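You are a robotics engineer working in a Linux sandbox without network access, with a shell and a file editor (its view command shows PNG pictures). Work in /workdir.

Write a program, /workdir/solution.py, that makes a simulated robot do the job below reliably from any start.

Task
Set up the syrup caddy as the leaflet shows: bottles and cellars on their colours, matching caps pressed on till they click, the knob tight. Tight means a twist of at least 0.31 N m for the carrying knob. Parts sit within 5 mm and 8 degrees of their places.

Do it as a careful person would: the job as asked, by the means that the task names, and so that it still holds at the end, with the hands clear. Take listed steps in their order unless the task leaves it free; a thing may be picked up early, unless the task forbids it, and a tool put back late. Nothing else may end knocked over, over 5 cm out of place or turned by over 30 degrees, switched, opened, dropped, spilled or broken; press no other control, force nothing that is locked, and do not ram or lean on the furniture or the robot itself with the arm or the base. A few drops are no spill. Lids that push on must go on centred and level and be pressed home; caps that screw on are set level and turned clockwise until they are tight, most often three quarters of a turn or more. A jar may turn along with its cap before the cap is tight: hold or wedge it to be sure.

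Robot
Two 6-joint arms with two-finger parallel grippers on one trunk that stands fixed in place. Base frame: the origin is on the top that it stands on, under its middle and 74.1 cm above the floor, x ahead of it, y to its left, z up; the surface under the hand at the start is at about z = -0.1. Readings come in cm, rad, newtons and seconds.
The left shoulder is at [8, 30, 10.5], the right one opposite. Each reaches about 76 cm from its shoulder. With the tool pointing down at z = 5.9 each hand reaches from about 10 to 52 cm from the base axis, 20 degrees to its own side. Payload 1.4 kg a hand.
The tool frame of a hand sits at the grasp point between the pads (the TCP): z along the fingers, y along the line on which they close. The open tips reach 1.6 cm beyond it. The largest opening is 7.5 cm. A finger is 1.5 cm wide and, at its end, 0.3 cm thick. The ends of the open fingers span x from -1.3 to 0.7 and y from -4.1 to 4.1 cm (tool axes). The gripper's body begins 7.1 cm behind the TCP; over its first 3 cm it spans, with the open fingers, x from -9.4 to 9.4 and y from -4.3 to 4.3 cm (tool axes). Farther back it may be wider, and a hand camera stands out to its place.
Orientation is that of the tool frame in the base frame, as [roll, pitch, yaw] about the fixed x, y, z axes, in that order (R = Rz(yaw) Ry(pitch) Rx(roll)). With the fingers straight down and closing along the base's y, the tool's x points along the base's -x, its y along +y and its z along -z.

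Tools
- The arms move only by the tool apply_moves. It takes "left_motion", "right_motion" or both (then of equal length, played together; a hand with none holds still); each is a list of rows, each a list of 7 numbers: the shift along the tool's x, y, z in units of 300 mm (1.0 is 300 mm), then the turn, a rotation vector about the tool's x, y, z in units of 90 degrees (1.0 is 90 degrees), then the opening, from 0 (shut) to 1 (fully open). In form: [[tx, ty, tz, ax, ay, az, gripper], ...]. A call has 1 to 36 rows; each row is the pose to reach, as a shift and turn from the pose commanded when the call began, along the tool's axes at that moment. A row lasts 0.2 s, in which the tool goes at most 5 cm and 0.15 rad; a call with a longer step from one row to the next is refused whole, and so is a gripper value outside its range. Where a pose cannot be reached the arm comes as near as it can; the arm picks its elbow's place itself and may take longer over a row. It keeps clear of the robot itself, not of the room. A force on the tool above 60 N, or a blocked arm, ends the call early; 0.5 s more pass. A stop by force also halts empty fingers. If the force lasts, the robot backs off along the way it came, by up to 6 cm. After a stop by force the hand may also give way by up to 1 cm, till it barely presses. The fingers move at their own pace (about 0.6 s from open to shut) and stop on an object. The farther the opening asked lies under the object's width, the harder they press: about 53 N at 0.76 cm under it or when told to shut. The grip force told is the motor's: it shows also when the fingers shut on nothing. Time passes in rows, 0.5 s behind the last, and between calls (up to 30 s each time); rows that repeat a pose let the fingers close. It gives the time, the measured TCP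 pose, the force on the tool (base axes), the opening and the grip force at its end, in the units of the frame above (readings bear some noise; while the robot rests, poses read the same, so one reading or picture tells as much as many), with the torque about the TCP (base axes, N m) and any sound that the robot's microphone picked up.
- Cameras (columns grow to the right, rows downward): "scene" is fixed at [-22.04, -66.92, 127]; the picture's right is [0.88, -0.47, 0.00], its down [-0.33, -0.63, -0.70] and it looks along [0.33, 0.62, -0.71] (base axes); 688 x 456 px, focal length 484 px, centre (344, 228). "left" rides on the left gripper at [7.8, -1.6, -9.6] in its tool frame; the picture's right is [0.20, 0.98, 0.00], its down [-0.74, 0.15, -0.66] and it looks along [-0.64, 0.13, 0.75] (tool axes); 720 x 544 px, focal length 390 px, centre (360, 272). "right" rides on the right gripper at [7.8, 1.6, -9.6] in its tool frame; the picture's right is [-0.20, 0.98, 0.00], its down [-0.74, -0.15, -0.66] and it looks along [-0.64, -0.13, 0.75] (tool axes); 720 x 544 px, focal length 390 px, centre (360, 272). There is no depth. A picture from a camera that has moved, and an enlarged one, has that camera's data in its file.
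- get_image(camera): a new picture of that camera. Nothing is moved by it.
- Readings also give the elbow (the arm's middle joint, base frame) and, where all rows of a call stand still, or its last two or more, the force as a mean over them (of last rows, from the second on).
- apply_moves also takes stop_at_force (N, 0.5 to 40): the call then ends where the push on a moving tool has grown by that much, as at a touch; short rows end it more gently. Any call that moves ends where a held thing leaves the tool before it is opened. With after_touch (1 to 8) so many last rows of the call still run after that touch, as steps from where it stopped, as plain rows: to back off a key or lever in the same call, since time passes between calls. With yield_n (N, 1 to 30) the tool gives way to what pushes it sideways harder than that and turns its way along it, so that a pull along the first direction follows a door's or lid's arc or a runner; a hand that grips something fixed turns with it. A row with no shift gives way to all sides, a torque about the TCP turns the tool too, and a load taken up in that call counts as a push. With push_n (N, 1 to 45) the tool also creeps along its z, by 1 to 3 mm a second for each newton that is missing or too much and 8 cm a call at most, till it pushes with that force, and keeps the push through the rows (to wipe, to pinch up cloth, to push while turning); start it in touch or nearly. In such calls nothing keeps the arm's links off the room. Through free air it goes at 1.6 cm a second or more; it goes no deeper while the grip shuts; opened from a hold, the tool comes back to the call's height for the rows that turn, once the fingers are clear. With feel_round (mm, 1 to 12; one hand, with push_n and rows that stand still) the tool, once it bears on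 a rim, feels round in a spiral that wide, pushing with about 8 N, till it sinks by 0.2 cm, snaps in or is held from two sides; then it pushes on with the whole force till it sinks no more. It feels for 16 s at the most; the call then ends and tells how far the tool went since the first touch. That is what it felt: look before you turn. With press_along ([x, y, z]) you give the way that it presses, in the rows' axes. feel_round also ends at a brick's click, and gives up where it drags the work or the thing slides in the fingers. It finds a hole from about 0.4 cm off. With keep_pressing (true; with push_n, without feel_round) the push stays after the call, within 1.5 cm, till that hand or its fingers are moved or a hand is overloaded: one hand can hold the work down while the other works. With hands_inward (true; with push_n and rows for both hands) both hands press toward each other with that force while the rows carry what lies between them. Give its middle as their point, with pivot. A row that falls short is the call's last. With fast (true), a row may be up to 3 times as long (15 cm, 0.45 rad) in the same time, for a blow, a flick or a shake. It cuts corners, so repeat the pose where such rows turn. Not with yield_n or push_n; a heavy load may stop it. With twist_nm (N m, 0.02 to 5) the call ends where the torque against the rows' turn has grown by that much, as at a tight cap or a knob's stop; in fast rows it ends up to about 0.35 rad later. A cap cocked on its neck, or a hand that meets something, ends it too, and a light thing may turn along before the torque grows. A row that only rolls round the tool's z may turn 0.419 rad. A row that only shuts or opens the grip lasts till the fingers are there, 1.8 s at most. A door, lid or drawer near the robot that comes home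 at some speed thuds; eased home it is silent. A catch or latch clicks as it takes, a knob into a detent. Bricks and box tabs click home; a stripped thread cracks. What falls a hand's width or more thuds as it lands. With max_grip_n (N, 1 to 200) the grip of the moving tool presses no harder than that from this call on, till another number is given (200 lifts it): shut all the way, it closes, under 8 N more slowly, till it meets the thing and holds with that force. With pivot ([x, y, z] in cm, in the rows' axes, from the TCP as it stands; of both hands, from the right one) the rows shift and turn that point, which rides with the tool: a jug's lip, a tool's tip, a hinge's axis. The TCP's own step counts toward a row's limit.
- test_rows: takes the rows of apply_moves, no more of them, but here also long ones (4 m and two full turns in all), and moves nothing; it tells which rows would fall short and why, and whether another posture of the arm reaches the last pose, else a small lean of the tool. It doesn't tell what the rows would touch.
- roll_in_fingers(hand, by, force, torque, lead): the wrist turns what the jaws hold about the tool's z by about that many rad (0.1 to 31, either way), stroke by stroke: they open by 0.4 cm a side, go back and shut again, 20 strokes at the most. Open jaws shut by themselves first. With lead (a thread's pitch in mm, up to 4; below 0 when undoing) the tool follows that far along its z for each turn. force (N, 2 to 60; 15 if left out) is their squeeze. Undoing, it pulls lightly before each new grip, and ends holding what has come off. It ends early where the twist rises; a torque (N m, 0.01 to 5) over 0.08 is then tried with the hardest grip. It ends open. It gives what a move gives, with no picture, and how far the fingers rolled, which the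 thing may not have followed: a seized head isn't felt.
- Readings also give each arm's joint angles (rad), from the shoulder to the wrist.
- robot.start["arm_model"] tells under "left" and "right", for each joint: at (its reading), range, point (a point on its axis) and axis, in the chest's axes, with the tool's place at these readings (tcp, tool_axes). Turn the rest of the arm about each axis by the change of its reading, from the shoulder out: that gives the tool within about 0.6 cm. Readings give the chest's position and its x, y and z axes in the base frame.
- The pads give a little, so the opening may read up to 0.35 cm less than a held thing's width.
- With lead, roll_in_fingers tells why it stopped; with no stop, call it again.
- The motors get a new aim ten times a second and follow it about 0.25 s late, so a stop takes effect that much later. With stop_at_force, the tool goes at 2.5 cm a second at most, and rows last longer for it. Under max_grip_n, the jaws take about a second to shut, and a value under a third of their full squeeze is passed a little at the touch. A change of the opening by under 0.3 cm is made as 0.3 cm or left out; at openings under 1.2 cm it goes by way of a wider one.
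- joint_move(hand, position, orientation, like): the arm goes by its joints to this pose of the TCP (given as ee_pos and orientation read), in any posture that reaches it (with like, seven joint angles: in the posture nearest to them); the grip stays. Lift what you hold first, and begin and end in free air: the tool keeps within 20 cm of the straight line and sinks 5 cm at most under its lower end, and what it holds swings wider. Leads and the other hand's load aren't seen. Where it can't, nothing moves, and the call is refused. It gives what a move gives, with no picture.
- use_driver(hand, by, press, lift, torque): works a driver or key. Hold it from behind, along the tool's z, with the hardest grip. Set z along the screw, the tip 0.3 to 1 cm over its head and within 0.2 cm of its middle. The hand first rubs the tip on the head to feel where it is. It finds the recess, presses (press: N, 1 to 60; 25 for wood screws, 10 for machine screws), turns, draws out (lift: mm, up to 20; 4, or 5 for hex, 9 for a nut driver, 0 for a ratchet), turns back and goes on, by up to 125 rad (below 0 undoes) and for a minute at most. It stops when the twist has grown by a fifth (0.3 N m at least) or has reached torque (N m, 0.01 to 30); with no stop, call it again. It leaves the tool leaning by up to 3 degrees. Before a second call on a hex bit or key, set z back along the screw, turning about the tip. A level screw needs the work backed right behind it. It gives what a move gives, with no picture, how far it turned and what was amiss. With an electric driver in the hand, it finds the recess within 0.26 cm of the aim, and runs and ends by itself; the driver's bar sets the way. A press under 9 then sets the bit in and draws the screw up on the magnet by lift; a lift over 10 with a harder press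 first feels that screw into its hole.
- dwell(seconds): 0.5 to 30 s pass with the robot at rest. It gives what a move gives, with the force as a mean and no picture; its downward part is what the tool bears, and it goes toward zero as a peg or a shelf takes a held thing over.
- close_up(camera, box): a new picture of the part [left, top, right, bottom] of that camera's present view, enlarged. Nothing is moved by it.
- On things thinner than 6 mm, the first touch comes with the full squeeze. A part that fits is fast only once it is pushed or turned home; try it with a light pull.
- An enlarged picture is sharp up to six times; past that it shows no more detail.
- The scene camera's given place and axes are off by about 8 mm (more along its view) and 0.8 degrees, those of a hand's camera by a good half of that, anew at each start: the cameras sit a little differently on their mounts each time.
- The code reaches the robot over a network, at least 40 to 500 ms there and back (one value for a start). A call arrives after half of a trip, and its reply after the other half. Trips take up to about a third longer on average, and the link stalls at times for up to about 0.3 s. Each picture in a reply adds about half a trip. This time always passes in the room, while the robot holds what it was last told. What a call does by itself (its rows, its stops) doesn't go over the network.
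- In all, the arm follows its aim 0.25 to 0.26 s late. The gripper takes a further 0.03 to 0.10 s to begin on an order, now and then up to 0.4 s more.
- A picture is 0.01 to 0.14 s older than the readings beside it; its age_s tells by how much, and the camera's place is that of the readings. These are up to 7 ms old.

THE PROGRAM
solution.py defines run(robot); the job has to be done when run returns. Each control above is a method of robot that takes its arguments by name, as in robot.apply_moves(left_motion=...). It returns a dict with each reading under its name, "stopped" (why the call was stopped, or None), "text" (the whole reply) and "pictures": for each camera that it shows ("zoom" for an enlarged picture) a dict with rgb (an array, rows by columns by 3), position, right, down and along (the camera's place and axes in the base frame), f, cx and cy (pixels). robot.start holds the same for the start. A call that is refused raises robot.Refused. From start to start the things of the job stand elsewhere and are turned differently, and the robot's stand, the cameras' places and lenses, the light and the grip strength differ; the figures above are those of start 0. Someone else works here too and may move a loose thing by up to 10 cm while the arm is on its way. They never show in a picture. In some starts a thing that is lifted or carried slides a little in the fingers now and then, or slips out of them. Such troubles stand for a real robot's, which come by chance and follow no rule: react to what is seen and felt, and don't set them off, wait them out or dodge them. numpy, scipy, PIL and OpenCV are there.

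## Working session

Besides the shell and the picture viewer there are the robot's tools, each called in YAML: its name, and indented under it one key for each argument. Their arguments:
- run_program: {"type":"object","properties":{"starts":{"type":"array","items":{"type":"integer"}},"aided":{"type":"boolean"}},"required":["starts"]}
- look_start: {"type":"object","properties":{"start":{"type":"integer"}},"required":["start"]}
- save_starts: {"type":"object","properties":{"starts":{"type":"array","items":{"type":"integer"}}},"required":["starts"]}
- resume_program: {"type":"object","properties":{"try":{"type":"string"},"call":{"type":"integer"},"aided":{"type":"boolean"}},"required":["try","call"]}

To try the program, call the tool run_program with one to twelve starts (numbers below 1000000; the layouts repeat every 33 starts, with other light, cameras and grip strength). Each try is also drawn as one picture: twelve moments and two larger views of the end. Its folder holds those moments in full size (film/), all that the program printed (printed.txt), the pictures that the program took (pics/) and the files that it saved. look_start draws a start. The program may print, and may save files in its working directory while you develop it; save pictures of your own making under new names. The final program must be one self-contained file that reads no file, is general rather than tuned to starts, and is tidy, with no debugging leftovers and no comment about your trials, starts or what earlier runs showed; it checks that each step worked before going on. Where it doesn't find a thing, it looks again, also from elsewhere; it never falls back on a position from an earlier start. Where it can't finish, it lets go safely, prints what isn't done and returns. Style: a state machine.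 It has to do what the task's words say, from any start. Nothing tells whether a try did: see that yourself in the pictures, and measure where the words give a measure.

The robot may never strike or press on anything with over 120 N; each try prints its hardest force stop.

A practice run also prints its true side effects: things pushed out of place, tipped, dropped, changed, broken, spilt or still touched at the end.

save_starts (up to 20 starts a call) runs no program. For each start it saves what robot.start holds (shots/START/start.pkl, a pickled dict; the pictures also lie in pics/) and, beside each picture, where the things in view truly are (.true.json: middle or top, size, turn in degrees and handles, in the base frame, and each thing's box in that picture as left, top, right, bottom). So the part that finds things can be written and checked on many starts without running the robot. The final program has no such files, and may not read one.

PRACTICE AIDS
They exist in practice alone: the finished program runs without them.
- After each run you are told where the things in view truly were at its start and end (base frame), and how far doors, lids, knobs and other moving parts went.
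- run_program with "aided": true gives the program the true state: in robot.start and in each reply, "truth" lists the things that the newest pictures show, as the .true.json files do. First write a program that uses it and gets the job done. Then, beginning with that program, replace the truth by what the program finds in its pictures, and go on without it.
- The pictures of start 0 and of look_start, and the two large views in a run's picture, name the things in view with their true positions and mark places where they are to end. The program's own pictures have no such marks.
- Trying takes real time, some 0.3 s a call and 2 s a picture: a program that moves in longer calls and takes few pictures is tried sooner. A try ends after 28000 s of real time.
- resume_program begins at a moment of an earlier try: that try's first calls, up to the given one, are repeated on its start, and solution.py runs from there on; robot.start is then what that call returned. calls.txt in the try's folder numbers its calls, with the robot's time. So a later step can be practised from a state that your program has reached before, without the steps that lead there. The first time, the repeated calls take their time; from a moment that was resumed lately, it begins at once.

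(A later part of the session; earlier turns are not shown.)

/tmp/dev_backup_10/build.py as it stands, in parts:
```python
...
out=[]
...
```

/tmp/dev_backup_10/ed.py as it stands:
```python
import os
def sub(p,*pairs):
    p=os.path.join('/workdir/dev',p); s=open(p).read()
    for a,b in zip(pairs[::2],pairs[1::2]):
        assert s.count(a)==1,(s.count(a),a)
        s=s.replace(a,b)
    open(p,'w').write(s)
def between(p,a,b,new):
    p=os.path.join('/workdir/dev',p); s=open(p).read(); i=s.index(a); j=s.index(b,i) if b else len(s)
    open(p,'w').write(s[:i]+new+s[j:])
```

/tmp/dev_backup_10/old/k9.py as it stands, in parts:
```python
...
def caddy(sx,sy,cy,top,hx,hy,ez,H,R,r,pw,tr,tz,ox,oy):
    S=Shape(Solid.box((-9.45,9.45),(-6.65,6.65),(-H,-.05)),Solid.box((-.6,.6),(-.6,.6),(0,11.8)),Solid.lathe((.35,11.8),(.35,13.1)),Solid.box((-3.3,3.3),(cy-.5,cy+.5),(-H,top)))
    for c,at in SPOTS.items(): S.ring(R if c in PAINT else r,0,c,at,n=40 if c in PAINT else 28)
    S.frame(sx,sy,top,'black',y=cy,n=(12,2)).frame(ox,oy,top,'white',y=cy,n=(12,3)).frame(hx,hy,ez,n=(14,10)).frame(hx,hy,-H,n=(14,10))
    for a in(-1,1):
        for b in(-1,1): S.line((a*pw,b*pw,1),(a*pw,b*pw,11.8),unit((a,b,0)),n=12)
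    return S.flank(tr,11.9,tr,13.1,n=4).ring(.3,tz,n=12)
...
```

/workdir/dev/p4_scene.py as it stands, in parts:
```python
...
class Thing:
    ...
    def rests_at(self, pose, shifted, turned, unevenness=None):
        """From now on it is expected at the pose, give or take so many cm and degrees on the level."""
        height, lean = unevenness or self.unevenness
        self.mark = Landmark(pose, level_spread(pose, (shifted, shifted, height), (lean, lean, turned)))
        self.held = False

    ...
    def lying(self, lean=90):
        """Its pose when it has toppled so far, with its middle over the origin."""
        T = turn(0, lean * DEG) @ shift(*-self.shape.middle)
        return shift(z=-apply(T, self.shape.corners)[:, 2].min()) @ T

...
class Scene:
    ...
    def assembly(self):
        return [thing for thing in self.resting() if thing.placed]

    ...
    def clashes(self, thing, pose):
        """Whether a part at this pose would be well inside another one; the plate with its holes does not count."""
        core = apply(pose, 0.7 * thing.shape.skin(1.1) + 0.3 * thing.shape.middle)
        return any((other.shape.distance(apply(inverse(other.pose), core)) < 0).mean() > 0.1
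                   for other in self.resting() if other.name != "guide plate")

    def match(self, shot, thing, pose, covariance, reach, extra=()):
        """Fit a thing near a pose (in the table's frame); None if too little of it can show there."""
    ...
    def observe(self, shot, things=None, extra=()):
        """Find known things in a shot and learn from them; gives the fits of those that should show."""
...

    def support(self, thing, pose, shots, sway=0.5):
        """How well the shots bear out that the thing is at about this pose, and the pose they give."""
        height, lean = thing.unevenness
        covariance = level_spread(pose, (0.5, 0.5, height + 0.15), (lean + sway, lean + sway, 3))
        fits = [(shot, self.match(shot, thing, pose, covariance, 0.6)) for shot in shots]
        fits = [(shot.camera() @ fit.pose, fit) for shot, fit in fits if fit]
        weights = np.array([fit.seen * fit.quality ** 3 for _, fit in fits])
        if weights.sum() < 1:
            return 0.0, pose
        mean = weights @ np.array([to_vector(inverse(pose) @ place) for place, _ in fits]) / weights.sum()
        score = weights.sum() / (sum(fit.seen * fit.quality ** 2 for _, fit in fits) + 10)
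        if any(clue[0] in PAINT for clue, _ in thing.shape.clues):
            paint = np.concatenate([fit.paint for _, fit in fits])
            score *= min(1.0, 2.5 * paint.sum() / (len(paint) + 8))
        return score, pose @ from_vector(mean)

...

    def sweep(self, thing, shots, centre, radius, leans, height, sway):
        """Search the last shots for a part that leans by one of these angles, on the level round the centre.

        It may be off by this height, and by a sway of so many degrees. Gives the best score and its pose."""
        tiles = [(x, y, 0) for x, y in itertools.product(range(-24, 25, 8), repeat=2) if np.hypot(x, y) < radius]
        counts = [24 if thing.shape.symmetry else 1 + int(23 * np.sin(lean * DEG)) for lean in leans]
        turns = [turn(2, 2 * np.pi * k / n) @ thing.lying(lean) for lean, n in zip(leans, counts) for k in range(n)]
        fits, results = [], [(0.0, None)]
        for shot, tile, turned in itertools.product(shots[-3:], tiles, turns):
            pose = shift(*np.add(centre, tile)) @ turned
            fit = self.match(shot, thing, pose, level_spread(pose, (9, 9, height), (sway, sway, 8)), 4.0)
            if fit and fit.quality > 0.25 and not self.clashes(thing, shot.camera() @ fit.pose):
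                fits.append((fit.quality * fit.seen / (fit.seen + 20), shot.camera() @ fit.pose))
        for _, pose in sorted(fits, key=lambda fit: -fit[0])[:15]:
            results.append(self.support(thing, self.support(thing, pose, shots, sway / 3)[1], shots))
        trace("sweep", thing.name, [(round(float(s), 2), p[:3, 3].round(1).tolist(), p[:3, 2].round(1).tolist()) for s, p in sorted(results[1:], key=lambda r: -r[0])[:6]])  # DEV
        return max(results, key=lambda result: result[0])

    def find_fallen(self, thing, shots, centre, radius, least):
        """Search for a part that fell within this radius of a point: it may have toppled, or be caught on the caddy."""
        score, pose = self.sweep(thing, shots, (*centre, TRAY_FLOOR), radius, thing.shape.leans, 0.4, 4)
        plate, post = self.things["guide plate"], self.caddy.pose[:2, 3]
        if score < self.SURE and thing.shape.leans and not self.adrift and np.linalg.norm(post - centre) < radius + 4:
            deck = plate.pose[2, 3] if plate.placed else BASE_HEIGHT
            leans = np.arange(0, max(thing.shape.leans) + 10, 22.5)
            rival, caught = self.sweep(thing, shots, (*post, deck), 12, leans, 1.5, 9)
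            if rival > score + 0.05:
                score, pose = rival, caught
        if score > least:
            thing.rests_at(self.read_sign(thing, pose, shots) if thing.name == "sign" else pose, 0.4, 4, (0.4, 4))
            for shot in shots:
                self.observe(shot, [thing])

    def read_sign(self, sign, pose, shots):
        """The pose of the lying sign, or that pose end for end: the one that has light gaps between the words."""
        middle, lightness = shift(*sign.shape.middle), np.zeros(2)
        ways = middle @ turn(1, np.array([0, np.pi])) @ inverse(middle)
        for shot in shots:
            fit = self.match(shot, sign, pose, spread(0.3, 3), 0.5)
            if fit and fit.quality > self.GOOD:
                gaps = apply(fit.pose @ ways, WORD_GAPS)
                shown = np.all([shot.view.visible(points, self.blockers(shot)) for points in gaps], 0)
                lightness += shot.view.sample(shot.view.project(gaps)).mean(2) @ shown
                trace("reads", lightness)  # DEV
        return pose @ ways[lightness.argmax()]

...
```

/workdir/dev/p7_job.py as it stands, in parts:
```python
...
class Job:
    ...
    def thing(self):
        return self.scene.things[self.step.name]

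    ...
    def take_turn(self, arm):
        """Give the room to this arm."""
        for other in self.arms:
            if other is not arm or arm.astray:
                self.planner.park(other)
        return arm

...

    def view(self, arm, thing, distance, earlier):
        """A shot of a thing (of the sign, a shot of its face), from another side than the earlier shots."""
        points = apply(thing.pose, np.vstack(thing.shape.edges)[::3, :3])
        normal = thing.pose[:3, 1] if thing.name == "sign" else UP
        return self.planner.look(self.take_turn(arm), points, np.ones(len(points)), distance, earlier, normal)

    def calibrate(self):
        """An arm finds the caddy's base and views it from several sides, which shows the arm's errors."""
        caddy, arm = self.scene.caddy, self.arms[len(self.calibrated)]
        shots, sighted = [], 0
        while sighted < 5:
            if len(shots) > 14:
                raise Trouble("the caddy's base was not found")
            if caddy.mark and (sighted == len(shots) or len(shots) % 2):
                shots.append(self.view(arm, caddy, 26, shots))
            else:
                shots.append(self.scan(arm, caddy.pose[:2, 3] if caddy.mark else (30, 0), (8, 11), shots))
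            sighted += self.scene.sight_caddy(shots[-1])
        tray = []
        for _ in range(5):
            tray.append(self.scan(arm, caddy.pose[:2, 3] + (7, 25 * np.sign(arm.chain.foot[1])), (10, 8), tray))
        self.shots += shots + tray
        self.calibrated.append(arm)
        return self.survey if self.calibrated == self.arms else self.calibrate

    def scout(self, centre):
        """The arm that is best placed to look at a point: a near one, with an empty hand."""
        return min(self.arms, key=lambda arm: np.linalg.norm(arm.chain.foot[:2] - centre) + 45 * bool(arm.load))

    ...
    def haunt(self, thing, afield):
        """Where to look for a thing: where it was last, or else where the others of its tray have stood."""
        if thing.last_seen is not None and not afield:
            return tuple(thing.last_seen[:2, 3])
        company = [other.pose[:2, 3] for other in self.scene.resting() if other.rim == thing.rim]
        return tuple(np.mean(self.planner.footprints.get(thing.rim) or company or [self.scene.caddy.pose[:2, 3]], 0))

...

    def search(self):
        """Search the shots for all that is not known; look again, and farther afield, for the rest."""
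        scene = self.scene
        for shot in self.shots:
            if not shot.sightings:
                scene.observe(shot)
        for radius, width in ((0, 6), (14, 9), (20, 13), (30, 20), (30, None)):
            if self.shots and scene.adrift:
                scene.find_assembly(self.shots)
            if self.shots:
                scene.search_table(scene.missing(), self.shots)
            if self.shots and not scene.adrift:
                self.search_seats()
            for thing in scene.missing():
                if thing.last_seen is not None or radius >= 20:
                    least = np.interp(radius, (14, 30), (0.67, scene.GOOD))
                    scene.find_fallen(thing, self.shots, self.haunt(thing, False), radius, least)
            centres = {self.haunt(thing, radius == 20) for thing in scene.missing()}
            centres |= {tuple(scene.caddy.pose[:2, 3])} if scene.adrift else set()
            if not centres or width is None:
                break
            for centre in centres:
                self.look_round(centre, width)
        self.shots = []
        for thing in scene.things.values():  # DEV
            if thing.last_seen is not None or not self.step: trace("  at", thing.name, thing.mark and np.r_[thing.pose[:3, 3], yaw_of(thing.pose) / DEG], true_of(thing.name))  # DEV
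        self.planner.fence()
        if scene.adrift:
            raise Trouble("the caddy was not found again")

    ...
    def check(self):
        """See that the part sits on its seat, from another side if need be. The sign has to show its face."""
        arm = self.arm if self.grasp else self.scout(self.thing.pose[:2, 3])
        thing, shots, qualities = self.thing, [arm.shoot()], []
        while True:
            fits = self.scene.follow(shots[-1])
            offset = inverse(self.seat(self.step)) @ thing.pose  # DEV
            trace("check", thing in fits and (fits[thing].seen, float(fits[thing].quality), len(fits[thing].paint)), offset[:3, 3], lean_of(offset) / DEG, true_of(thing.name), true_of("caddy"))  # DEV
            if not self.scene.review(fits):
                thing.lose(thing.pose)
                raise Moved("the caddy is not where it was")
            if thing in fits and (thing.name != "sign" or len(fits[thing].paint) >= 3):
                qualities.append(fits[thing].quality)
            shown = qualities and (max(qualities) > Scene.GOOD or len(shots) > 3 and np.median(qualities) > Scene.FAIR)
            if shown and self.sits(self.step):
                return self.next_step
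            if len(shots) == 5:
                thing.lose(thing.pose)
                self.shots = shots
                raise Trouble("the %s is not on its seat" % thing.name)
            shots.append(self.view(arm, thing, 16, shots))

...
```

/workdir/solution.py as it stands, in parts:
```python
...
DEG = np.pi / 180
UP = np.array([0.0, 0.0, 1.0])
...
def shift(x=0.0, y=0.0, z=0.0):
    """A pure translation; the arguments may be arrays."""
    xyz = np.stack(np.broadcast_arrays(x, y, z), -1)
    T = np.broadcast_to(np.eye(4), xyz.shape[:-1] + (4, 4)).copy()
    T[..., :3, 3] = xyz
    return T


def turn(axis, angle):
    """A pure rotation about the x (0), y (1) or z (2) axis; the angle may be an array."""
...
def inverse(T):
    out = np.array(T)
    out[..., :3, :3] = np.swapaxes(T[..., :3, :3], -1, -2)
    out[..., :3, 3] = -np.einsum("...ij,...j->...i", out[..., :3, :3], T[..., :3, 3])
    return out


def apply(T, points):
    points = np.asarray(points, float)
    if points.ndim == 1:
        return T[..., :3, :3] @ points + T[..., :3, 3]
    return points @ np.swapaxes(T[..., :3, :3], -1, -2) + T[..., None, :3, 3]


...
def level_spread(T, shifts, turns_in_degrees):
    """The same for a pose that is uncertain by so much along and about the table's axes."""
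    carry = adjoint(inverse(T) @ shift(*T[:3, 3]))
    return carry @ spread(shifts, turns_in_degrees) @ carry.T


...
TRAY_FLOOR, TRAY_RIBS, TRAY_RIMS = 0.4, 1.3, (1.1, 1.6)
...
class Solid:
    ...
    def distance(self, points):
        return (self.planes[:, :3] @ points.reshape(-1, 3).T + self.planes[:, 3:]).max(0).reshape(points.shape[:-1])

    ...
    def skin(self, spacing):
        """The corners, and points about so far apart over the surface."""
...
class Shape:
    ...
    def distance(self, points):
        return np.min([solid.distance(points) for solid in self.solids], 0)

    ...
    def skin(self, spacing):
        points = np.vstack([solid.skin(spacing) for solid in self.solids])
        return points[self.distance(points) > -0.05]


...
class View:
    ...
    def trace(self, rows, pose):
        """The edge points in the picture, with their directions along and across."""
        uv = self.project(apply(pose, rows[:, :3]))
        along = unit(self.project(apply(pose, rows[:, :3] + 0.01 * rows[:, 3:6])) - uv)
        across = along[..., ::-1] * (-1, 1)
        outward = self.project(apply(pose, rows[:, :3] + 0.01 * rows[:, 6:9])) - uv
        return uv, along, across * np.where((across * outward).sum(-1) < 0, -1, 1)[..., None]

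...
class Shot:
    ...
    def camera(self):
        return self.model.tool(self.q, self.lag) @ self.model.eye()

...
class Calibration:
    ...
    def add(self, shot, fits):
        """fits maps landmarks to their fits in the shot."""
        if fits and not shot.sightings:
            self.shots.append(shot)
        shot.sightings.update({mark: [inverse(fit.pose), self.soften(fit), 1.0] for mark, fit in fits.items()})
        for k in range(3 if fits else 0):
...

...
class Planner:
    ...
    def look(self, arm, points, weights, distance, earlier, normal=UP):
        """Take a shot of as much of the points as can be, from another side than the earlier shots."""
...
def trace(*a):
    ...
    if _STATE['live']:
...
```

run_program:
  starts: [234,241,245]
  aided: true

```text
start 234: the program ran to its end; ended at 1132 s after 387 calls; force stops 0; side effects: none; picture: runs/056_start234/film.png
truly, at the start (base frame, cm): syrup caddy base middle [32.2, -0.9, 6.4], turned 86.0 degrees; maple syrup bottle middle [44.1, 14.4, 4.3], turned -98.0 degrees; cherry syrup bottle middle [46.0, 28.3, 4.3], turned -98.0 degrees; blueberry syrup bottle middle [45.1, 21.3, 4.3], turned -98.0 degrees; apple syrup bottle middle [39.3, 25.6, 4.3], turned -98.0 degrees; small salt cellar middle [26.7, 27.8, 3.2], turned -98.0 degrees; small pepper cellar middle [25.8, 15.0, 3.2], turned -165.0 degrees; guide plate middle [36.5, -26.9, 2.0], turned -98.0 degrees; short spacer middle [18.4, -22.7, 0.8], turned 68.0 degrees; long spacer middle [24.1, -17.2, 2.6], turned 112.0 degrees; hotcake sign middle [18.8, -29.0, 3.3], turned -98.0 degrees; yellow pour cap middle [34.1, 29.8, 1.2], turned -98.0 degrees; red pour cap middle [24.6, 21.5, 1.2], turned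 -71.0 degrees; blue pour cap middle [33.2, 22.9, 1.2], turned -98.0 degrees; green pour cap middle [38.6, 18.1, 1.2], turned -98.0 degrees; carrying knob middle [23.1, -29.8, 1.5], turned -88.0 degrees
truly, at the end (base frame, cm): syrup caddy base middle [32.3, -0.9, 6.4], turned 86.0 degrees; maple syrup bottle middle [44.1, 14.4, 4.3], turned -98.0 degrees; cherry syrup bottle middle [46.0, 28.3, 4.3], turned -98.0 degrees; blueberry syrup bottle middle [45.1, 21.3, 4.3], turned -98.0 degrees; apple syrup bottle middle [39.3, 25.6, 4.3], turned -98.0 degrees; small salt cellar middle [24.7, 15.2, 3.2], turned -74.0 degrees; small pepper cellar middle [29.5, -1.4, 4.2], turned 47.0 degrees; guide plate middle [33.1, -1.0, 4.5], turned -91.0 degrees; long spacer middle [24.1, -17.2, 2.6], turned 112.0 degrees; hotcake sign middle [18.8, -29.0, 3.3], turned -98.0 degrees; yellow pour cap middle [34.1, 29.8, 1.2], turned -98.0 degrees; red pour cap middle [24.9, 21.1, 1.2], turned -75.0 degrees; blue pour cap middle [33.2, 22.9, 1.2], turned -98.0 degrees; green pour cap middle [38.6, 18.1, 1.2], turned -98.0 degrees; carrying knob middle [23.1, -29.8, 1.5], turned -88.0 degrees; teal t-shirt middle [18.4, -49.8, 1.3], its own corners (two of the hem, then the upper outer ends) [[16.8, -44.5, -0.6], [19.0, -50.3, -0.7], [11.9, -52.2, -0.8], [30.4, -47.0, -0.7]], the middle of its top edge [21.3, -54.8, -0.7], 22% lying open
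pick: things are not where they were
pick: things are not where they were
line_up: dropped black cellar for practice
pick: stopped in row 5 (left hand): the held thing left the tool; the commanded pose is now the measured one
line_up: something is in the left hand's way
line_up: something is in the left hand's way
pick: things are not where they were
check: the caddy is not where it was
insert: something is in the left hand's way
line_up: the black cellar does not sit in the fingers as it should
survey: the caddy was not found again
pick: no hand can take the white cellar to its place
pick: things are not where they were
line_up: something is in the right hand's way
line_up: something is in the right hand's way
Not done: the black cellar is not in its place.
Not done: the long spacer is not in its place.
Not done: the knob is not in its place.
Not done: the green bottle is not in its place.
Not done: the blue bottle is not in its place.
Not done: the red bottle is not in its place.
Not done: the yellow bottle is not in its place.
Not done: the green cap is not in its place.
Not done: the blue cap is not in its place.
Not done: the red cap is not in its place.
Not done: the yellow cap is not in its place.
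Not done: the sign is not in its place.

start 241: the program ran to its end; ended at 1032 s after 310 calls; force stops 0; side effects: none; picture: runs/056_start241/film.png
truly, at the start (base frame, cm): syrup caddy base middle [26.3, 2.9, 6.3], turned -171.0 degrees; maple syrup bottle middle [42.8, 20.4, 4.3], turned -88.0 degrees; cherry syrup bottle middle [42.2, 34.4, 4.3], turned -88.0 degrees; blueberry syrup bottle middle [42.5, 27.4, 4.3], turned -88.0 degrees; apple syrup bottle middle [36.1, 30.7, 4.3], turned -88.0 degrees; small salt cellar middle [23.3, 30.7, 3.2], turned -88.0 degrees; small pepper cellar middle [22.8, 25.2, 3.2], turned 131.0 degrees; guide plate middle [43.0, -19.6, 2.0], turned -89.0 degrees; short spacer middle [25.1, -18.5, 0.8], turned 11.0 degrees; long spacer middle [26.9, -14.0, 2.5], turned -5.0 degrees; hotcake sign middle [25.8, -24.6, 3.2], turned -89.0 degrees; yellow pour cap middle [30.2, 34.0, 1.1], turned -88.0 degrees; red pour cap middle [30.8, 20.0, 1.1], turned -88.0 degrees; blue pour cap middle [29.9, 27.8, 1.1], turned -86.0 degrees; green pour cap middle [36.8, 18.2, 1.1], turned -70.0 degrees; carrying knob middle [31.9, -26.4, 1.4], turned -89.0 degrees
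truly, at the end (base frame, cm): syrup caddy base middle [26.3, 2.9, 6.3], turned -171.0 degrees; maple syrup bottle middle [42.7, 20.4, 4.3], turned -88.0 degrees; cherry syrup bottle middle [42.2, 34.4, 4.3], turned -88.0 degrees; blueberry syrup bottle middle [42.5, 27.4, 4.3], turned -88.0 degrees; apple syrup bottle middle [36.1, 30.7, 4.3], turned -88.0 degrees; small salt cellar middle [25.4, 7.7, 4.0], turned 95.0 degrees; small pepper cellar middle [27.2, -0.2, 4.0], turned 151.0 degrees; guide plate middle [26.1, 3.7, 4.5], turned 12.0 degrees; long spacer middle [26.1, 3.8, 9.1], turned -31.0 degrees; hotcake sign middle [25.8, -24.6, 3.2], turned -89.0 degrees; yellow pour cap middle [30.2, 34.0, 1.1], turned -88.0 degrees; red pour cap middle [30.8, 20.0, 1.1], turned -88.0 degrees; blue pour cap middle [29.9, 27.8, 1.1], turned -86.0 degrees; green pour cap middle [36.8, 18.2, 1.1], turned -70.0 degrees; carrying knob middle [31.2, 7.3, 2.0], turned 44.0 degrees; teal t-shirt middle [30.6, -46.9, 1.3], its own corners (two of the hem, then the upper outer ends) [[28.0, -42.0, -0.6], [31.3, -47.3, -0.7], [24.7, -50.6, -0.8], [41.8, -41.8, -0.8]], the middle of its top edge [34.4, -51.2, -0.7], 22% lying open
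line_up: the short spacer cannot reach its seat as it is held
line_up: dropped white cellar for practice
line_up: dropped knob for practice
pick: no hand can take the knob to its place
pick: no hand can take the knob to its place
pick: no hand can take the knob to its place
pick: no hand can take the knob to its place
pick: no hand can take the knob to its place
pick: no hand can take the knob to its place
pick: no hand can take the knob to its place
pick: no hand can take the knob to its place
Not done: the knob is not in its place.
Not done: the green bottle is not in its place.
Not done: the blue bottle is not in its place.
Not done: the red bottle is not in its place.
Not done: the yellow bottle is not in its place.
Not done: the green cap is not in its place.
Not done: the blue cap is not in its place.
Not done: the red cap is not in its place.
Not done: the yellow cap is not in its place.
Not done: the sign is not in its place.

start 245: the program ran to its end; ended at 714 s after 196 calls; force stops 0; side effects: none; picture: runs/056_start245/film.png
truly, at the start (base frame, cm): syrup caddy base middle [41.4, -1.1, 6.3], turned 97.0 degrees; maple syrup bottle middle [47.8, 16.2, 4.3], turned -94.0 degrees; cherry syrup bottle middle [48.8, 30.2, 4.3], turned -94.0 degrees; blueberry syrup bottle middle [48.3, 23.2, 4.3], turned -94.0 degrees; apple syrup bottle middle [42.2, 27.1, 4.3], turned -94.0 degrees; small salt cellar middle [30.8, 27.4, 3.2], turned -161.0 degrees; small pepper cellar middle [30.9, 22.2, 3.2], turned 80.0 degrees; guide plate middle [42.8, -25.5, 2.0], turned -94.0 degrees; short spacer middle [28.9, -18.1, 0.8], turned 35.0 degrees; hotcake sign middle [25.2, -28.8, 3.2], turned -94.0 degrees; yellow pour cap middle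 [36.8, 31.0, 1.1], turned -94.0 degrees; red pour cap middle [31.6, 15.4, 1.1], turned -92.0 degrees; blue pour cap middle [36.3, 24.0, 1.1], turned -94.0 degrees; green pour cap middle [42.0, 19.6, 1.1], turned -94.0 degrees; carrying knob middle [29.5, -34.3, 1.4], turned 140.0 degrees; grey drying tray middle [39.3, 23.8, -0.4], turned -94.0 degrees
truly, at the end (base frame, cm): syrup caddy base middle [41.4, -1.1, 6.3], turned 97.0 degrees; maple syrup bottle middle [47.8, 16.2, 4.3], turned -94.0 degrees; cherry syrup bottle middle [48.8, 30.2, 4.3], turned -94.0 degrees; blueberry syrup bottle middle [48.3, 23.2, 4.3], turned -94.0 degrees; apple syrup bottle middle [42.2, 27.1, 4.3], turned -94.0 degrees; small salt cellar middle [49.7, 7.1, 0.6], turned -173.0 degrees; small pepper cellar middle [38.1, -1.5, 4.0], turned -15.0 degrees; guide plate middle [42.2, -1.0, 4.5], turned -83.0 degrees; hotcake sign middle [25.2, -28.8, 3.2], turned -94.0 degrees; yellow pour cap middle [36.8, 31.0, 1.1], turned -94.0 degrees; red pour cap middle [31.6, 15.4, 1.1], turned -92.0 degrees; blue pour cap middle [36.3, 24.0, 1.1], turned -94.0 degrees; green pour cap middle [42.0, 19.6, 1.1], turned -94.0 degrees; carrying knob middle [29.5, -34.3, 1.4], turned 140.0 degrees; teal t-shirt middle [26.3, -49.6, 1.2], its own corners (two of the hem, then the upper outer ends) [[24.3, -44.4, -0.6], [26.8, -50.1, -0.8], [19.9, -52.5, -0.8], [38.0, -46.0, -0.8]], the middle of its top edge [29.5, -54.4, -0.8], 22% lying open; red napkin middle [35.7, 51.2, 0.5], its own corners [[32.2, 54.3, -0.9], [27.7, 45.9, 0.4], [32.9, 37.0, -0.8], [47.8, 58.1, -0.9]], 37% lying open
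line_up: dropped white cellar for practice
pick: no hand can take the white cellar to its place
pick: no hand can take the white cellar to its place
pick: no hand can take the white cellar to its place
pick: no hand can take the white cellar to its place
pick: no hand can take the white cellar to its place
pick: no hand can take the white cellar to its place
pick: no hand can take the white cellar to its place
pick: no hand can take the white cellar to its place
Not done: the white cellar is not in its place.
Not done: the long spacer is not in its place.
Not done: the knob is not in its place.
Not done: the green bottle is not in its place.
Not done: the blue bottle is not in its place.
Not done: the red bottle is not in its place.
Not done: the yellow bottle is not in its place.
Not done: the green cap is not in its place.
Not done: the blue cap is not in its place.
Not done: the red cap is not in its place.
Not done: the yellow cap is not in its place.
Not done: the sign is not in its place.
```

```bash
cd /workdir/runs; awk '/DROPPING/{f=1} f' 056_start234/trace.txt | grep -vE "review|memory|shot [0-9]|find |=====.*(survey|recover|next_step)|follow" | cut -c1-210 | head -90
```

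```text
[136|330|62] DROPPING [-1.43 -0.12 -0.8 ]
[138|333|62] TROUBLE line_up dropped black cellar for practice [29.7 -0.6  2.1 72.  32. ]
[140|335|62] sweep black cellar []
[149|360|65] askew 0.33 [28.77 22.4   0.76] 6.71 [29.7 -0.6  2.1 72.  32. ]
[149|360|66] over black cellar [(0.17, [-0.2, 0.4, 1.1], 0), (0.16, [-0.3, 0.2, -0.0], 0), (0.16, [-0.3, 0.2, 3.1], 1), (0.14, [-0.0, 0.1, 0.4], 0)]
[149|360|80] sweep black cellar [(0.54, [34.8, -0.0, 1.8], [1.0, -0.0, 0.2]), (0.37, [28.0, 1.6, 2.8], [0.8, 0.5, 0.0]), (0.33, [29.7, -3.5, 2.1], [0.2, -1.0, 0.0]), (0.32, [34.5, 3.8, 2.4], [1.0, -0.1, 0.1]), 
[149|360|137] sweep black cellar [(0.66, [42.4, -12.6, 3.8], [0.4, -0.1, 0.9]), (0.62, [40.0, -12.2, 4.9], [0.4, -0.1, 0.9]), (0.53, [43.9, -17.0, 4.9], [0.2, 1.0, -0.0]), (0.51, [41.9, 9.4, 3.9], [0.9, -0.1, 0
[156|408|143] askew 0.37 [22.66 14.19  0.47] 9.48 [29.7 -0.6  2.1 72.  32. ]
[156|408|144] over black cellar [(0.24, [-0.1, -0.1, 3.0], 0), (0.23, [0.2, -0.4, 1.9], 1), (0.21, [0.2, -0.4, 2.6], 1), (0.2, [-0.1, 0.3, 1.1], 0)]
[156|408|175] sweep black cellar [(0.55, [44.0, 4.6, 2.5], [0.1, 1.0, -0.1]), (0.49, [31.5, -0.3, 1.9], [-0.9, 0.0, 0.3]), (0.48, [15.6, 18.1, 1.8], [1.0, -0.1, 0.2]), (0.48, [22.9, -15.0, 1.9], [-1.0, 0.1, -0.
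[156|408|226] sweep black cellar [(0.71, [42.4, 3.2, 10.2], [-0.5, -0.8, 0.2]), (0.67, [31.0, -8.5, 3.6], [0.6, -0.0, 0.8]), (0.51, [28.3, -0.3, 5.8], [0.1, 0.7, 0.7]), (0.5, [28.2, -0.4, 5.9], [0.1, 0.7, 0.7])
[156|408|226]   at black cellar [ 42.41   3.23  10.22 -32.2 ] [29.7 -0.6  2.1 72.  32. ]
[156|408|226] ===== pick white cellar
[156|408|247] grasp left rank 1 score -5.57 tilt 44 take -0.14 set -4.32 slide 0.0 False
[160|449|247] hover (107, 0.9228971962616822) [-0.03 -0.05 -0.01  0.    0.   -0.  ]
[162|451|247] hover (116, 1.002155172413793) [-0.01 -0.04 -0.02  0.    0.   -0.  ]
[163|453|247]    settle [-0.09 -0.1   0.18] [ 0.45  0.13  0.41 -0.74  0.25  0.44]
[164|455|247] gripped 2.83 2.85 28.10 [-0.04 -0.04  0.08]
[165|456|247]    heard ['stopped in row 5 (left hand): the held thing left the tool; the commanded pose is now the measured one']
[165|456|247] TROUBLE pick stopped in row 5 (left hand): the held thing left the tool; the commanded pose is now the measured one [ 26.2  28.2  -0.5 -93.    0. ]
[167|459|248] sweep white cellar []
[176|480|250] cellars [np.float32(161.80725), np.float32(250.73508)]
[176|480|250]   at black cellar [26.34 28.26  0.4  -0.02] [29.7 -0.6  2.1 72.  32. ]
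[176|480|250]   at white cellar [ 42.41   3.24  10.21 -32.19] [ 26.2  28.2  -0.5 -93.    0. ]
[176|480|250] ===== pick black cellar
[176|480|251] grasp left rank 0 score -0.51 tilt 0 take -0.01 set -0.33 slide 0.0 False
[178|487|252] hover (139, 0.935251798561151) [ 0.01  0.01  0.   -0.    0.    0.  ]
[180|489|252] hover (139, 1.0431654676258992) [ 0.05 -0.01 -0.   -0.    0.   -0.  ]
[181|492|252]    settle [-0.   -0.16  0.09] [ 0.14  0.36 -0.08  0.05 -0.18  0.23]
[182|494|252] gripped 2.90 3.00 25.50 [-0.05 -0.1  -0.02]
[183|496|252] ===== line_up black cellar
[185|503|253] in hand (99, 1.01, array([ 0.01,  0.01,  0.04, -0.1 , -0.6 ,  0.01])) (98, 1.01, array([-0.  ,  0.01,  0.05, -0.09, -0.63,  0.01])) [30.6 -2.4  1.7 48.  65. ]
[185|503|254]    settle [-0.61  0.62  1.42] [-0.    1.43  1.18 -2.95 -0.17  0.69]
[186|505|254]    settle [-1.27  2.05 -0.9 ] [-0.    0.83 -0.33 -5.95 -0.38  0.71]
[186|505|254] TROUBLE line_up something is in the left hand's way [29.5 -1.2  1.1 44.  10. ]
[196|534|260] assembly [33.05 -0.96] 87.86 [33.   -0.96 -0.9  86.    0.  ]
[196|534|261]   at black cellar None [29.4 -1.3  0.2 46.  29. ]
[196|534|261]   at white cellar [ 42.41   3.24  10.22 -32.2 ] [ 24.9  36.6  16.9 -69.   23. ]
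[196|534|261] ===== line_up black cellar
[199|552|262] LAGS [ 0.03  0.66 -0.52 -3.61 -1.3   0.55]
[202|554|262] in hand (99, 0.98, array([-0.01,  0.  ,  0.01,  0.02,  0.14,  0.  ])) (96, 0.99, array([-0.02,  0.  ,  0.02,  0.02,  0.16,  0.02])) [29.5 -1.4  0.2 47.  29. ]
[202|554|262]    settle [-1.58  1.76  0.09] [-0.05  0.31 -0.23 -4.07 -1.15  0.46]
[203|557|262]    settle [-1.38  1.67  0.19] [-0.05  0.27  0.1  -8.52 -2.13  0.49]
[203|557|262] TROUBLE line_up something is in the left hand's way [29.5 -1.4  0.2 48.  29. ]
[204|558|262] ===== set_down black cellar
[204|558|262] landing 0 2.99 2.99 [26.28 28.19  0.56]
[208|572|263] ===== pick white cellar
[208|572|265] grasp right rank 0 score -0.55 tilt -31 take -0.36 set -0.19 slide 0.0 [25.84 14.99]
[211|580|265] hover (135, 0.25) [-0.09  0.02  0.02 -0.   -0.   -0.  ]
[211|580|265] TROUBLE pick things are not where they were [ 26.2  28.   -0.5 -94.    0. ]
[213|584|265] sweep white cellar []
[221|605|269] askew 0.38 [ 27.33 -22.27   0.18] 0.95 [ 26.2  28.   -0.5 -94.    0. ]
[221|605|269] over white cellar [(0.53, [-0.1, 0.1, 0.2], 1), (0.53, [-0.3, 0.3, 1.1], 1), (0.47, [-0.1, 0.2, -0.1], 1), (0.45, [-0.3, 0.3, 0.9], 1)]
[221|605|270]   at black cellar [26.28 28.19  0.56 -0.1 ] [29.4 -1.3  0.2 47.  28. ]
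[221|605|270]   at white cellar [37.02 -1.06  1.01 89.78] [ 26.2  28.   -0.5 -94.    0. ]
[221|605|270] ===== check white cellar
[222|605|270] check False [ 0.04  0.14 -0.16] 1.90 [ 26.2  28.   -0.5 -94.    0. ] [33.   -0.96 -0.9  86.    0.  ]
[226|620|271] check (111, 0.3941441441441441, 0) [ 0.04  0.13 -0.16] 1.90 [ 26.2  28.   -0.5 -94.    0. ] [33.   -0.96 -0.9  86.    0.  ]
[228|628|272] check (111, 0.09009009009009009, 0) [ 0.04  0.13 -0.15] 1.90 [ 26.2  28.   -0.5 -94.    0. ] [33.   -0.96 -0.9  86.    0.  ]
[228|628|272] TROUBLE check the caddy is not where it was [ 26.2  28.   -0.5 -94.    0. ]
[228|628|272] sweep white cellar []
[241|665|279] assembly [33.16 -1.02] 86.13 [33.   -0.96 -0.9  86.    0.  ]
[241|665|284] askew 0.29 [23.47 14.16  0.58] 3.82 [ 26.2  28.   -0.5 -94.    0. ]
[241|665|285] over white cellar [(0.24, [0.1, 0.2, 0.4], 0), (0.2, [0.3, -0.1, -0.0], 0), (0.16, [0.1, 0.4, 1.0], 0), (0.16, [-0.2, -0.1, 2.5], 0)]
[241|665|300] sweep white cellar [(0.78, [33.1, -0.2, 2.0], [1.0, -0.1, 0.0]), (0.75, [33.1, -0.1, 2.0], [1.0, -0.1, 0.0]), (0.62, [32.7, -7.6, 2.3], [1.0, -0.1, 0.0]), (0.57, [46.4, -2.4, 2.5], [-1.0, 0.0, -0.
[241|665|301]   at black cellar [26.26 28.04  0.42 -0.1 ] [29.4 -1.3  0.2 47.  28. ]
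[241|665|301]   at white cellar [33.08 -0.15  2.3  86.5 ] [ 26.2  28.   -0.5 -94.    0. ]
[241|665|301] ===== pick black cellar
[241|665|302] grasp left rank 1 score -0.74 tilt 16 take -0.01 set -0.12 slide 0.0 False
[244|698|303] hover (139, 0.9892086330935251) [ 0.   -0.02 -0.02  0.    0.    0.  ]
[246|700|303] hover (135, 0.9629629629629629) [ 0.   -0.04 -0.02  0.    0.    0.  ]
[247|702|303]    settle [-0.01 -0.06  0.23] [ 0.16 -0.02  0.58 -0.63  0.14  0.23]
[248|704|303]    settle [0.04 0.04 0.02] [-0.22  0.16  0.48 -0.43 -0.41 -0.45]
[249|706|303] gripped 2.83 2.85 28.20 [-0.05  0.06 -0.15]
[250|708|303] ===== line_up black cellar
[252|712|303] in hand (99, 0.53, array([-0.08,  0.16,  0.01, -0.91,  0.09,  0.02])) (100, 1.06, array([ 0.13,  0.05,  0.01,  1.32,  8.54, -0.3 ])) [29.5 -1.4  0.2 47.  29. ]
[252|712|304]    settle [-2.26  0.69  0.  ] [-0.03  0.35 -0.61 -1.81 -1.24 -0.46]
[253|716|304]    settle [ 0.15  0.03 -0.2 ] [-0.19 -0.45  0.08 -2.13 -1.3  -0.7 ]
[255|717|304] in hand (101, 0.26, array([ 0.11, -0.  ,  0.15, -0.27,  0.02,  0.01])) (98, 0.61, array([-0.13, -0.05, -0.  , -0.67, 25.15,  0.  ])) [29.5 -1.4  0.2 47.  29. ]
[255|717|304] ===== insert black cellar
[255|717|304]    settle [-2.36 -0.04  1.3 ] [ 0.03 -0.42  0.02 -1.71 -0.77 -0.13]
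[256|723|304]    settle [-0.1   0.28  0.16] [-0.1  -0.18  0.38 -2.54 -1.19 -0.77]
[257|724|305]    settle [0.09 0.34 0.02] [-0.08  0.12 -0.08 -2.57 -0.62 -0.68]
[259|728|305] peck [0. 0.] [ 0.04 -0.29  0.6 ] [-0.09  0.01 -0.  ] [-2.2  2.   4. ]
[259|728|305]    settle [-0.02 -0.06 -0.35] [ 0.28  0.82  0.67 -3.04 -0.16 -0.28]
[260|729|305]    settle [-0.04  0.04 -0.33] [ 0.11  0.6   0.27 -2.44 -0.44 -0.75]
[261|731|305]    settle [-0.09 -0.12 -0.18] [ 0.25  0.32  0.16 -2.19 -0.27 -0.44]
[263|734|305] peck [-0.07  0.06] [ 0.07 -0.04  0.21] [-0.3   0.06 -0.33] [-4.1  1.6  3.4]
[264|736|305] deeper 0.33 0.57 [-3.7  1.3  6. ]
[264|736|305]    settle [-0.47  0.19 -0.92] [ 0.55  0.84  0.73 -3.3  -0.22 -0.47]
```

```bash
cd /workdir/runs; awk '/DROPPING/{f=1} f' 056_start245/trace.txt | grep -E "DROPP|sweep|  at |TROUBLE" | cut -c1-200 | head -8; echo; awk '/DROPPING/{f=1} f' 056_start241/trace.txt | grep -E "DROPP|sweep|  at |TROUBLE" | cut -c1-200 | head -14; echo; grep -B12 -A8 "cannot reach" 056_start241/trace.txt | grep -vE "review|memory|shot [0-9]" | cut -c1-220
```

```text
[137|335|69] DROPPING [ 1.7   1.7  -1.46]
[139|337|69] TROUBLE line_up dropped white cellar for practice [  49.7    7.1   -1.5 -173.    90. ]
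[141|339|69] sweep white cellar []
[147|354|87] sweep white cellar [(0.82, [50.2, 3.4, 1.6], [-0.1, 1.0, -0.0]), (0.8, [50.2, 3.4, 1.5], [-0.1, 1.0, -0.0]), (0.77, [49.9, 3.2, 2.0], [-0.1, 1.0, -0.0]), (0.52, [56.5, -12.4, 1.9], [0.1, 
[147|354|87]   at white cellar [  50.26    3.48    1.45 -172.82] [  49.7    7.1   -1.5 -173.    90. ]
[147|354|131] TROUBLE pick no hand can take the white cellar to its place [  49.7    7.1   -1.5 -173.    90. ]
[147|354|131] sweep white cellar []
[153|397|151] sweep white cellar [(0.89, [50.1, 3.5, 1.8], [-0.1, 1.0, -0.0]), (0.87, [50.1, 3.5, 1.8], [-0.1, 1.0, -0.0]), (0.72, [49.3, 9.2, 2.0], [0.1, -1.0, -0.0]), (0.7, [49.3, 9.2, 1.9], [0.1, -

[155|354|60] DROPPING [ 1.11  1.59 -1.93]
[157|356|60] TROUBLE line_up dropped white cellar for practice [ 22.6  13.6  -1.3 145.   77. ]
[159|359|60] sweep white cellar []
[165|372|78] sweep white cellar [(0.84, [23.4, 10.1, 1.6], [-0.2, 1.0, 0.2]), (0.79, [22.5, 15.5, 2.5], [0.2, -1.0, -0.1]), (0.63, [22.4, 15.5, 1.6], [0.1, -1.0, 0.1]), (0.63, [30.5, 16.7, 2.5], [0.2,
[165|372|79]   at white cellar [  23.3    10.11    1.42 -170.57] [ 22.6  13.6  -1.3 145.   77. ]
[229|505|92] DROPPING [0.64 0.17 1.21]
[231|507|92] TROUBLE line_up dropped knob for practice [31.2  7.3 -0.5 44.  81. ]
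[233|509|93] sweep knob []
[233|509|93] sweep knob []
[240|530|109] sweep knob [(0.64, [33.2, 6.7, 2.6], [-0.9, 0.3, 0.1]), (0.64, [33.2, 6.6, 2.5], [-0.9, 0.3, 0.1]), (0.63, [33.1, 6.7, 2.7], [-0.9, 0.3, 0.2]), (0.62, [33.2, 6.7, 2.6], [-0.9, 0.3, 0.1])
[240|530|193] sweep knob [(0.63, [33.2, 6.7, 2.6], [-0.9, 0.3, 0.1]), (0.63, [33.1, 6.7, 2.7], [-0.9, 0.3, 0.2]), (0.62, [33.2, 6.7, 2.6], [-0.9, 0.3, 0.1]), (0.42, [30.8, -9.6, 2.9], [0.7, 0.0, 0.8])
[247|580|233] sweep knob [(0.69, [33.2, 6.6, 2.5], [-0.9, 0.3, 0.1]), (0.68, [33.2, 6.6, 2.5], [-0.9, 0.3, 0.1]), (0.32, [30.9, 11.2, 2.3], [0.2, -1.0, 0.1]), (0.2, [25.8, -13.0, 2.0], [-1.0, -0.0, -0
[247|580|322] sweep knob [(0.44, [31.7, -10.1, 2.0], [0.6, 0.0, 0.8]), (0.4, [36.8, -10.0, 7.1], [-0.6, -0.0, -0.8]), (0.36, [38.5, -9.6, 3.4], [0.5, 0.0, 0.8]), (0.36, [35.2, -8.2, 3.7], [0.6, 0.0, 0
[247|580|322]   at knob [  33.13    6.69    2.64 -107.6 ] [31.2  7.3 -0.5 44.  81. ]

[63|178|42] ===== line_up short spacer
[63|178|42] DROPS {'white cellar': array([-1.11, -1.59,  1.93]), 'knob': array([0.64, 0.17, 1.21]), 'blue bottle': array([-0.27,  1.  ,  0.75]), 'green cap': array([0.58, 0.83, 0.54]), 'sign': array([-0.25, -0.94,  0.51]
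[66|185|42] in hand (75, 0.6, array([ 0.11,  0.03,  0.15,  0.51, -2.6 ,  0.01])) (75, 0.61, array([ 0.11,  0.03,  0.15,  0.51, -3.09,  0.01])) [ 26.2   3.4  14.6 159.    4. ]
[66|185|42] follow (148, 1.12, array([ 0.06,  0.01,  0.  ,  0.04, -0.05,  0.03])) (148, 1.12, array([ 0.06,  0.01,  0.01,  0.07, -0.07,  0.04]))
[66|185|42]    settle [ 0.1  -0.13 -0.07] [ 0.02  0.15 -0.02 -0.11 -0.35 -0.39]
[67|187|42]    settle [-0.05  0.08  0.13] [-0.1  -0.05  0.6  -0.48 -0.39 -0.19]
[68|187|42] in hand (75, 0.64, array([ 0.02,  0.  , -0.02,  0.07, -0.56, -0.  ])) (75, 0.63, array([ 0.03,  0.01, -0.03,  0.08, -0.7 ,  0.  ])) [ 26.    3.7  14.8 160.    1. ]
[68|187|43] follow (163, 1.12, array([-0.  , -0.  ,  0.04, -0.01, -0.04, -0.06])) (163, 1.12, array([-0.  ,  0.  ,  0.05,  0.01, -0.06, -0.07]))
[68|187|43] TROUBLE line_up the short spacer cannot reach its seat as it is held [ 26.    3.7  14.8 160.    1. ]
[68|187|43] ===== recover short spacer
[69|189|43] ===== survey short spacer
[69|189|43] ===== set_down short spacer
[69|189|43] landing 0 1.86 1.86 [ 25.13 -18.59   0.42]
[74|202|43] ===== next_step short spacer
[74|202|43] ===== pick short spacer
[74|202|46] grasp right rank 1 score -2.42 tilt 16 take -1.14 set -0.68 slide 5.7 False
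```

```bash
cd /workdir/dev; python - <<'E'
from ed import *
between('p4_scene.py','    def sweep(','    def read_sign(','''    def sweep(self, thing, shots, centre, radius, leans, height, sway):
        """The likely poses, best first, of a part that leans by one of these angles on the level round the centre.

        It may be off by this height, and by a sway of so many degrees."""
        tiles = [(x, y, 0) for x, y in itertools.product(range(-24, 25, 8), repeat=2) if np.hypot(x, y) < radius]
        counts = [24 if thing.shape.symmetry else 1 + int(23 * np.sin(lean * DEG)) for lean in leans]
        turns = [turn(2, 2 * np.pi * k / n) @ thing.lying(lean) for lean, n in zip(leans, counts) for k in range(n)]
        fits = []
        for shot, tile, turned in itertools.product(shots, tiles, turns):
            pose = shift(*np.add(centre, tile)) @ turned
            fit = self.match(shot, thing, pose, level_spread(pose, (9, 9, height), (sway, sway, 8)), 4.0)
            if fit and fit.quality > 0.25 and not self.clashes(thing, shot.camera() @ fit.pose):
                fits.append((fit.quality * fit.seen / (fit.seen + 20), shot.camera() @ fit.pose))
        return [pose for _, pose in sorted(fits, key=lambda fit: -fit[0])]

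    def rank(self, thing, poses, shots, least, views):
        """The poses, refined and best first, that reach this score and show in so many of the shots."""
        results = [self.support(thing, self.support(thing, pose, shots, 4)[1], shots, 1, views) for pose in poses]
        trace("rank", thing.name, views, [(round(float(s), 2), p[:3, 3].round(1).tolist(), p[:3, 2].round(1).tolist()) for s, p in sorted(results, key=lambda r: -r[0])[:6]])  # DEV
        return [pose for score, pose in sorted(results, key=lambda result: -result[0]) if score > least]

    def toppled_poses(self, thing, shots, centre, radius):
        """Where a part may lie on the ground within this radius of a point."""
        poses = self.sweep(thing, shots[-3:], (*centre, TRAY_FLOOR), radius, thing.shape.leans, 0.4, 4)
        return self.rank(thing, poses[:15], shots, 0.5, 1)

    def caught_poses(self, thing, shots):
        """Where a part may lean or lie on the caddy."""
        def touches(pose):
            return any(other.shape.distance(apply(inverse(other.pose) @ pose, thing.shape.skin(1.1))).min() < 0.8
                       for other in self.assembly())

        plate, leans = self.things["guide plate"], np.arange(0, max(thing.shape.leans, default=0) + 10, 22.5)
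        deck = plate if plate.placed else self.caddy
        return list(itertools.islice(filter(touches, self.sweep(thing, shots, deck.pose[:3, 3], 12, leans, 1.5, 9)), 30))

    def confirm(self, thing, poses, shots):
        """Take the best of these poses for a fallen part's, if at least two of the shots bear it out."""
        for pose in self.rank(thing, poses, shots, self.GOOD, 2)[:1]:
            thing.rests_at(self.read_sign(thing, pose, shots) if thing.name == "sign" else pose, 0.4, 4, (0.4, 4))
            for shot in shots:
                self.observe(shot, [thing])

''')
sub('p4_scene.py','''    def support(self, thing, pose, shots, sway=0.5):
        """How well the shots bear out that the thing is at about this pose, and the pose they give."""
''','''    def support(self, thing, pose, shots, sway=0.5, views=0):
        """How well the shots, at least so many, bear out that the thing is at about this pose; the pose they give."""
''','''        if weights.sum() < 1:
''','''        if weights.sum() < 1 or sum(fit.quality > 0.45 for _, fit in fits) < views:
''')
sub('p7_job.py','''                    least = np.interp(radius, (14, 30), (0.67, scene.GOOD))
                    scene.find_fallen(thing, self.shots, self.haunt(thing, False), radius, least)
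''','''                    self.search_fallen(thing, radius)
''','''    def view(self, arm, thing, distance, earlier):
        """A shot of a thing (of the sign, a shot of its face), from another side than the earlier shots."""
        points = apply(thing.pose, np.vstack(thing.shape.edges)[::3, :3])
        normal = thing.pose[:3, 1] if thing.name == "sign" else UP
        return self.planner.look(self.take_turn(arm), points, np.ones(len(points)), distance, earlier, normal)
''','''    def view(self, arm, thing, pose, distance, earlier):
        """A shot of a thing at this pose (of the sign, a shot of its face), from another side than the earlier ones."""
        points = apply(pose, np.vstack(thing.shape.edges)[::3, :3])
        normal = pose[:3, 1] if thing.name == "sign" else UP
        return self.planner.look(self.take_turn(arm), points, np.ones(len(points)), distance, earlier, normal)

    def views(self, thing, pose, distance):
        """Such shots from three sides."""
        shots = []
        for _ in range(3):
            shots.append(self.view(self.scout(pose[:2, 3]), thing, pose, distance, shots))
            self.scene.observe(shots[-1])
        return shots
''','self.view(arm, caddy, 26, shots)','self.view(arm, caddy, caddy.pose, 26, shots)','self.view(arm, thing, 16, shots)','self.view(arm, thing, thing.pose, 16, shots)',
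'''    def search(self):
''','''    def search_fallen(self, thing, radius):
        """A part may have toppled: look closely at what seems to be it. Or it may have been caught on the caddy."""
        scene, centre = self.scene, self.haunt(thing, False)
        poses = scene.toppled_poses(thing, self.shots, centre, radius)
        if poses:
            scene.confirm(thing, poses, self.views(thing, poses[0], 19))
        if not thing.mark and not scene.adrift and np.linalg.norm(scene.caddy.pose[:2, 3] - centre) < radius:
            shots = self.views(scene.caddy, shift(z=4) @ scene.caddy.pose, 24)
            scene.confirm(thing, scene.caught_poses(thing, shots), shots)

    def search(self):
''')
E
python build.py final; awk 'length>120' ../solution.py; python build.py dev "stop=long spacer" resume 56:234 140
```

```text
2411 lines
        return list(itertools.islice(filter(touches, self.sweep(thing, shots, deck.pose[:3, 3], 12, leans, 1.5, 9)), 30))
try 056_start234 call 140
2550 lines
```

resume_program:
  try: "056_start234"
  call: 140
  aided: true

```text
start 234: the program ran to its end; ended at 631 s after 117 calls; force stops 0; side effects: none; picture: runs/057_start234/film.png
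truly, at the start (base frame, cm): syrup caddy base middle [32.2, -0.9, 6.4], turned 86.0 degrees; maple syrup bottle middle [44.1, 14.4, 4.3], turned -98.0 degrees; cherry syrup bottle middle [46.0, 28.3, 4.3], turned -98.0 degrees; blueberry syrup bottle middle [45.1, 21.3, 4.3], turned -98.0 degrees; apple syrup bottle middle [39.3, 25.6, 4.3], turned -98.0 degrees; small salt cellar middle [26.7, 27.8, 3.2], turned -98.0 degrees; small pepper cellar middle [25.8, 15.0, 3.2], turned -165.0 degrees; guide plate middle [36.5, -26.9, 2.0], turned -98.0 degrees; short spacer middle [18.4, -22.7, 0.8], turned 68.0 degrees; long spacer middle [24.1, -17.2, 2.6], turned 112.0 degrees; hotcake sign middle [18.8, -29.0, 3.3], turned -98.0 degrees; yellow pour cap middle [34.1, 29.8, 1.2], turned -98.0 degrees; red pour cap middle [24.6, 21.5, 1.2], turned -71.0 degrees; blue pour cap middle [33.2, 22.9, 1.2], turned -98.0 degrees; green pour cap middle [38.6, 18.1, 1.2], turned -98.0 degrees; carrying knob middle [23.1, -29.8, 1.5], turned -88.0 degrees
truly, at the end (base frame, cm): syrup caddy base middle [32.2, -0.9, 6.4], turned 86.0 degrees; maple syrup bottle middle [44.1, 14.4, 4.3], turned -98.0 degrees; cherry syrup bottle middle [46.0, 28.3, 4.3], turned -98.0 degrees; blueberry syrup bottle middle [45.1, 21.3, 4.3], turned -98.0 degrees; apple syrup bottle middle [39.3, 25.6, 4.3], turned -98.0 degrees; small salt cellar middle [37.0, -1.3, 4.0], turned -94.0 degrees; small pepper cellar middle [29.2, -0.8, 4.0], turned 39.0 degrees; guide plate middle [33.1, -1.0, 4.5], turned -94.0 degrees; long spacer middle [24.1, -17.2, 2.6], turned 112.0 degrees; hotcake sign middle [18.8, -29.0, 3.3], turned -98.0 degrees; red pour cap middle [24.6, 21.5, 1.2], turned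 -71.0 degrees; green pour cap middle [38.6, 18.1, 1.2], turned -98.0 degrees; carrying knob middle [23.1, -29.8, 1.5], turned -88.0 degrees; syrup caddy leaflet middle [56.8, -4.9, 12.4], turned -98.0 degrees; teal t-shirt middle [18.4, -49.8, 1.3], its own corners (two of the hem, then the upper outer ends) [[16.8, -44.5, -0.6], [19.0, -50.3, -0.7], [11.9, -52.2, -0.8], [30.4, -47.0, -0.7]], the middle of its top edge [21.3, -54.8, -0.7], 22% lying open; grey drying tray middle [36.1, 22.5, -0.3], turned -98.0 degrees
insert: the white cellar jams on its way in
insert: the white cellar jams on its way in
insert: the white cellar jams on its way in
```

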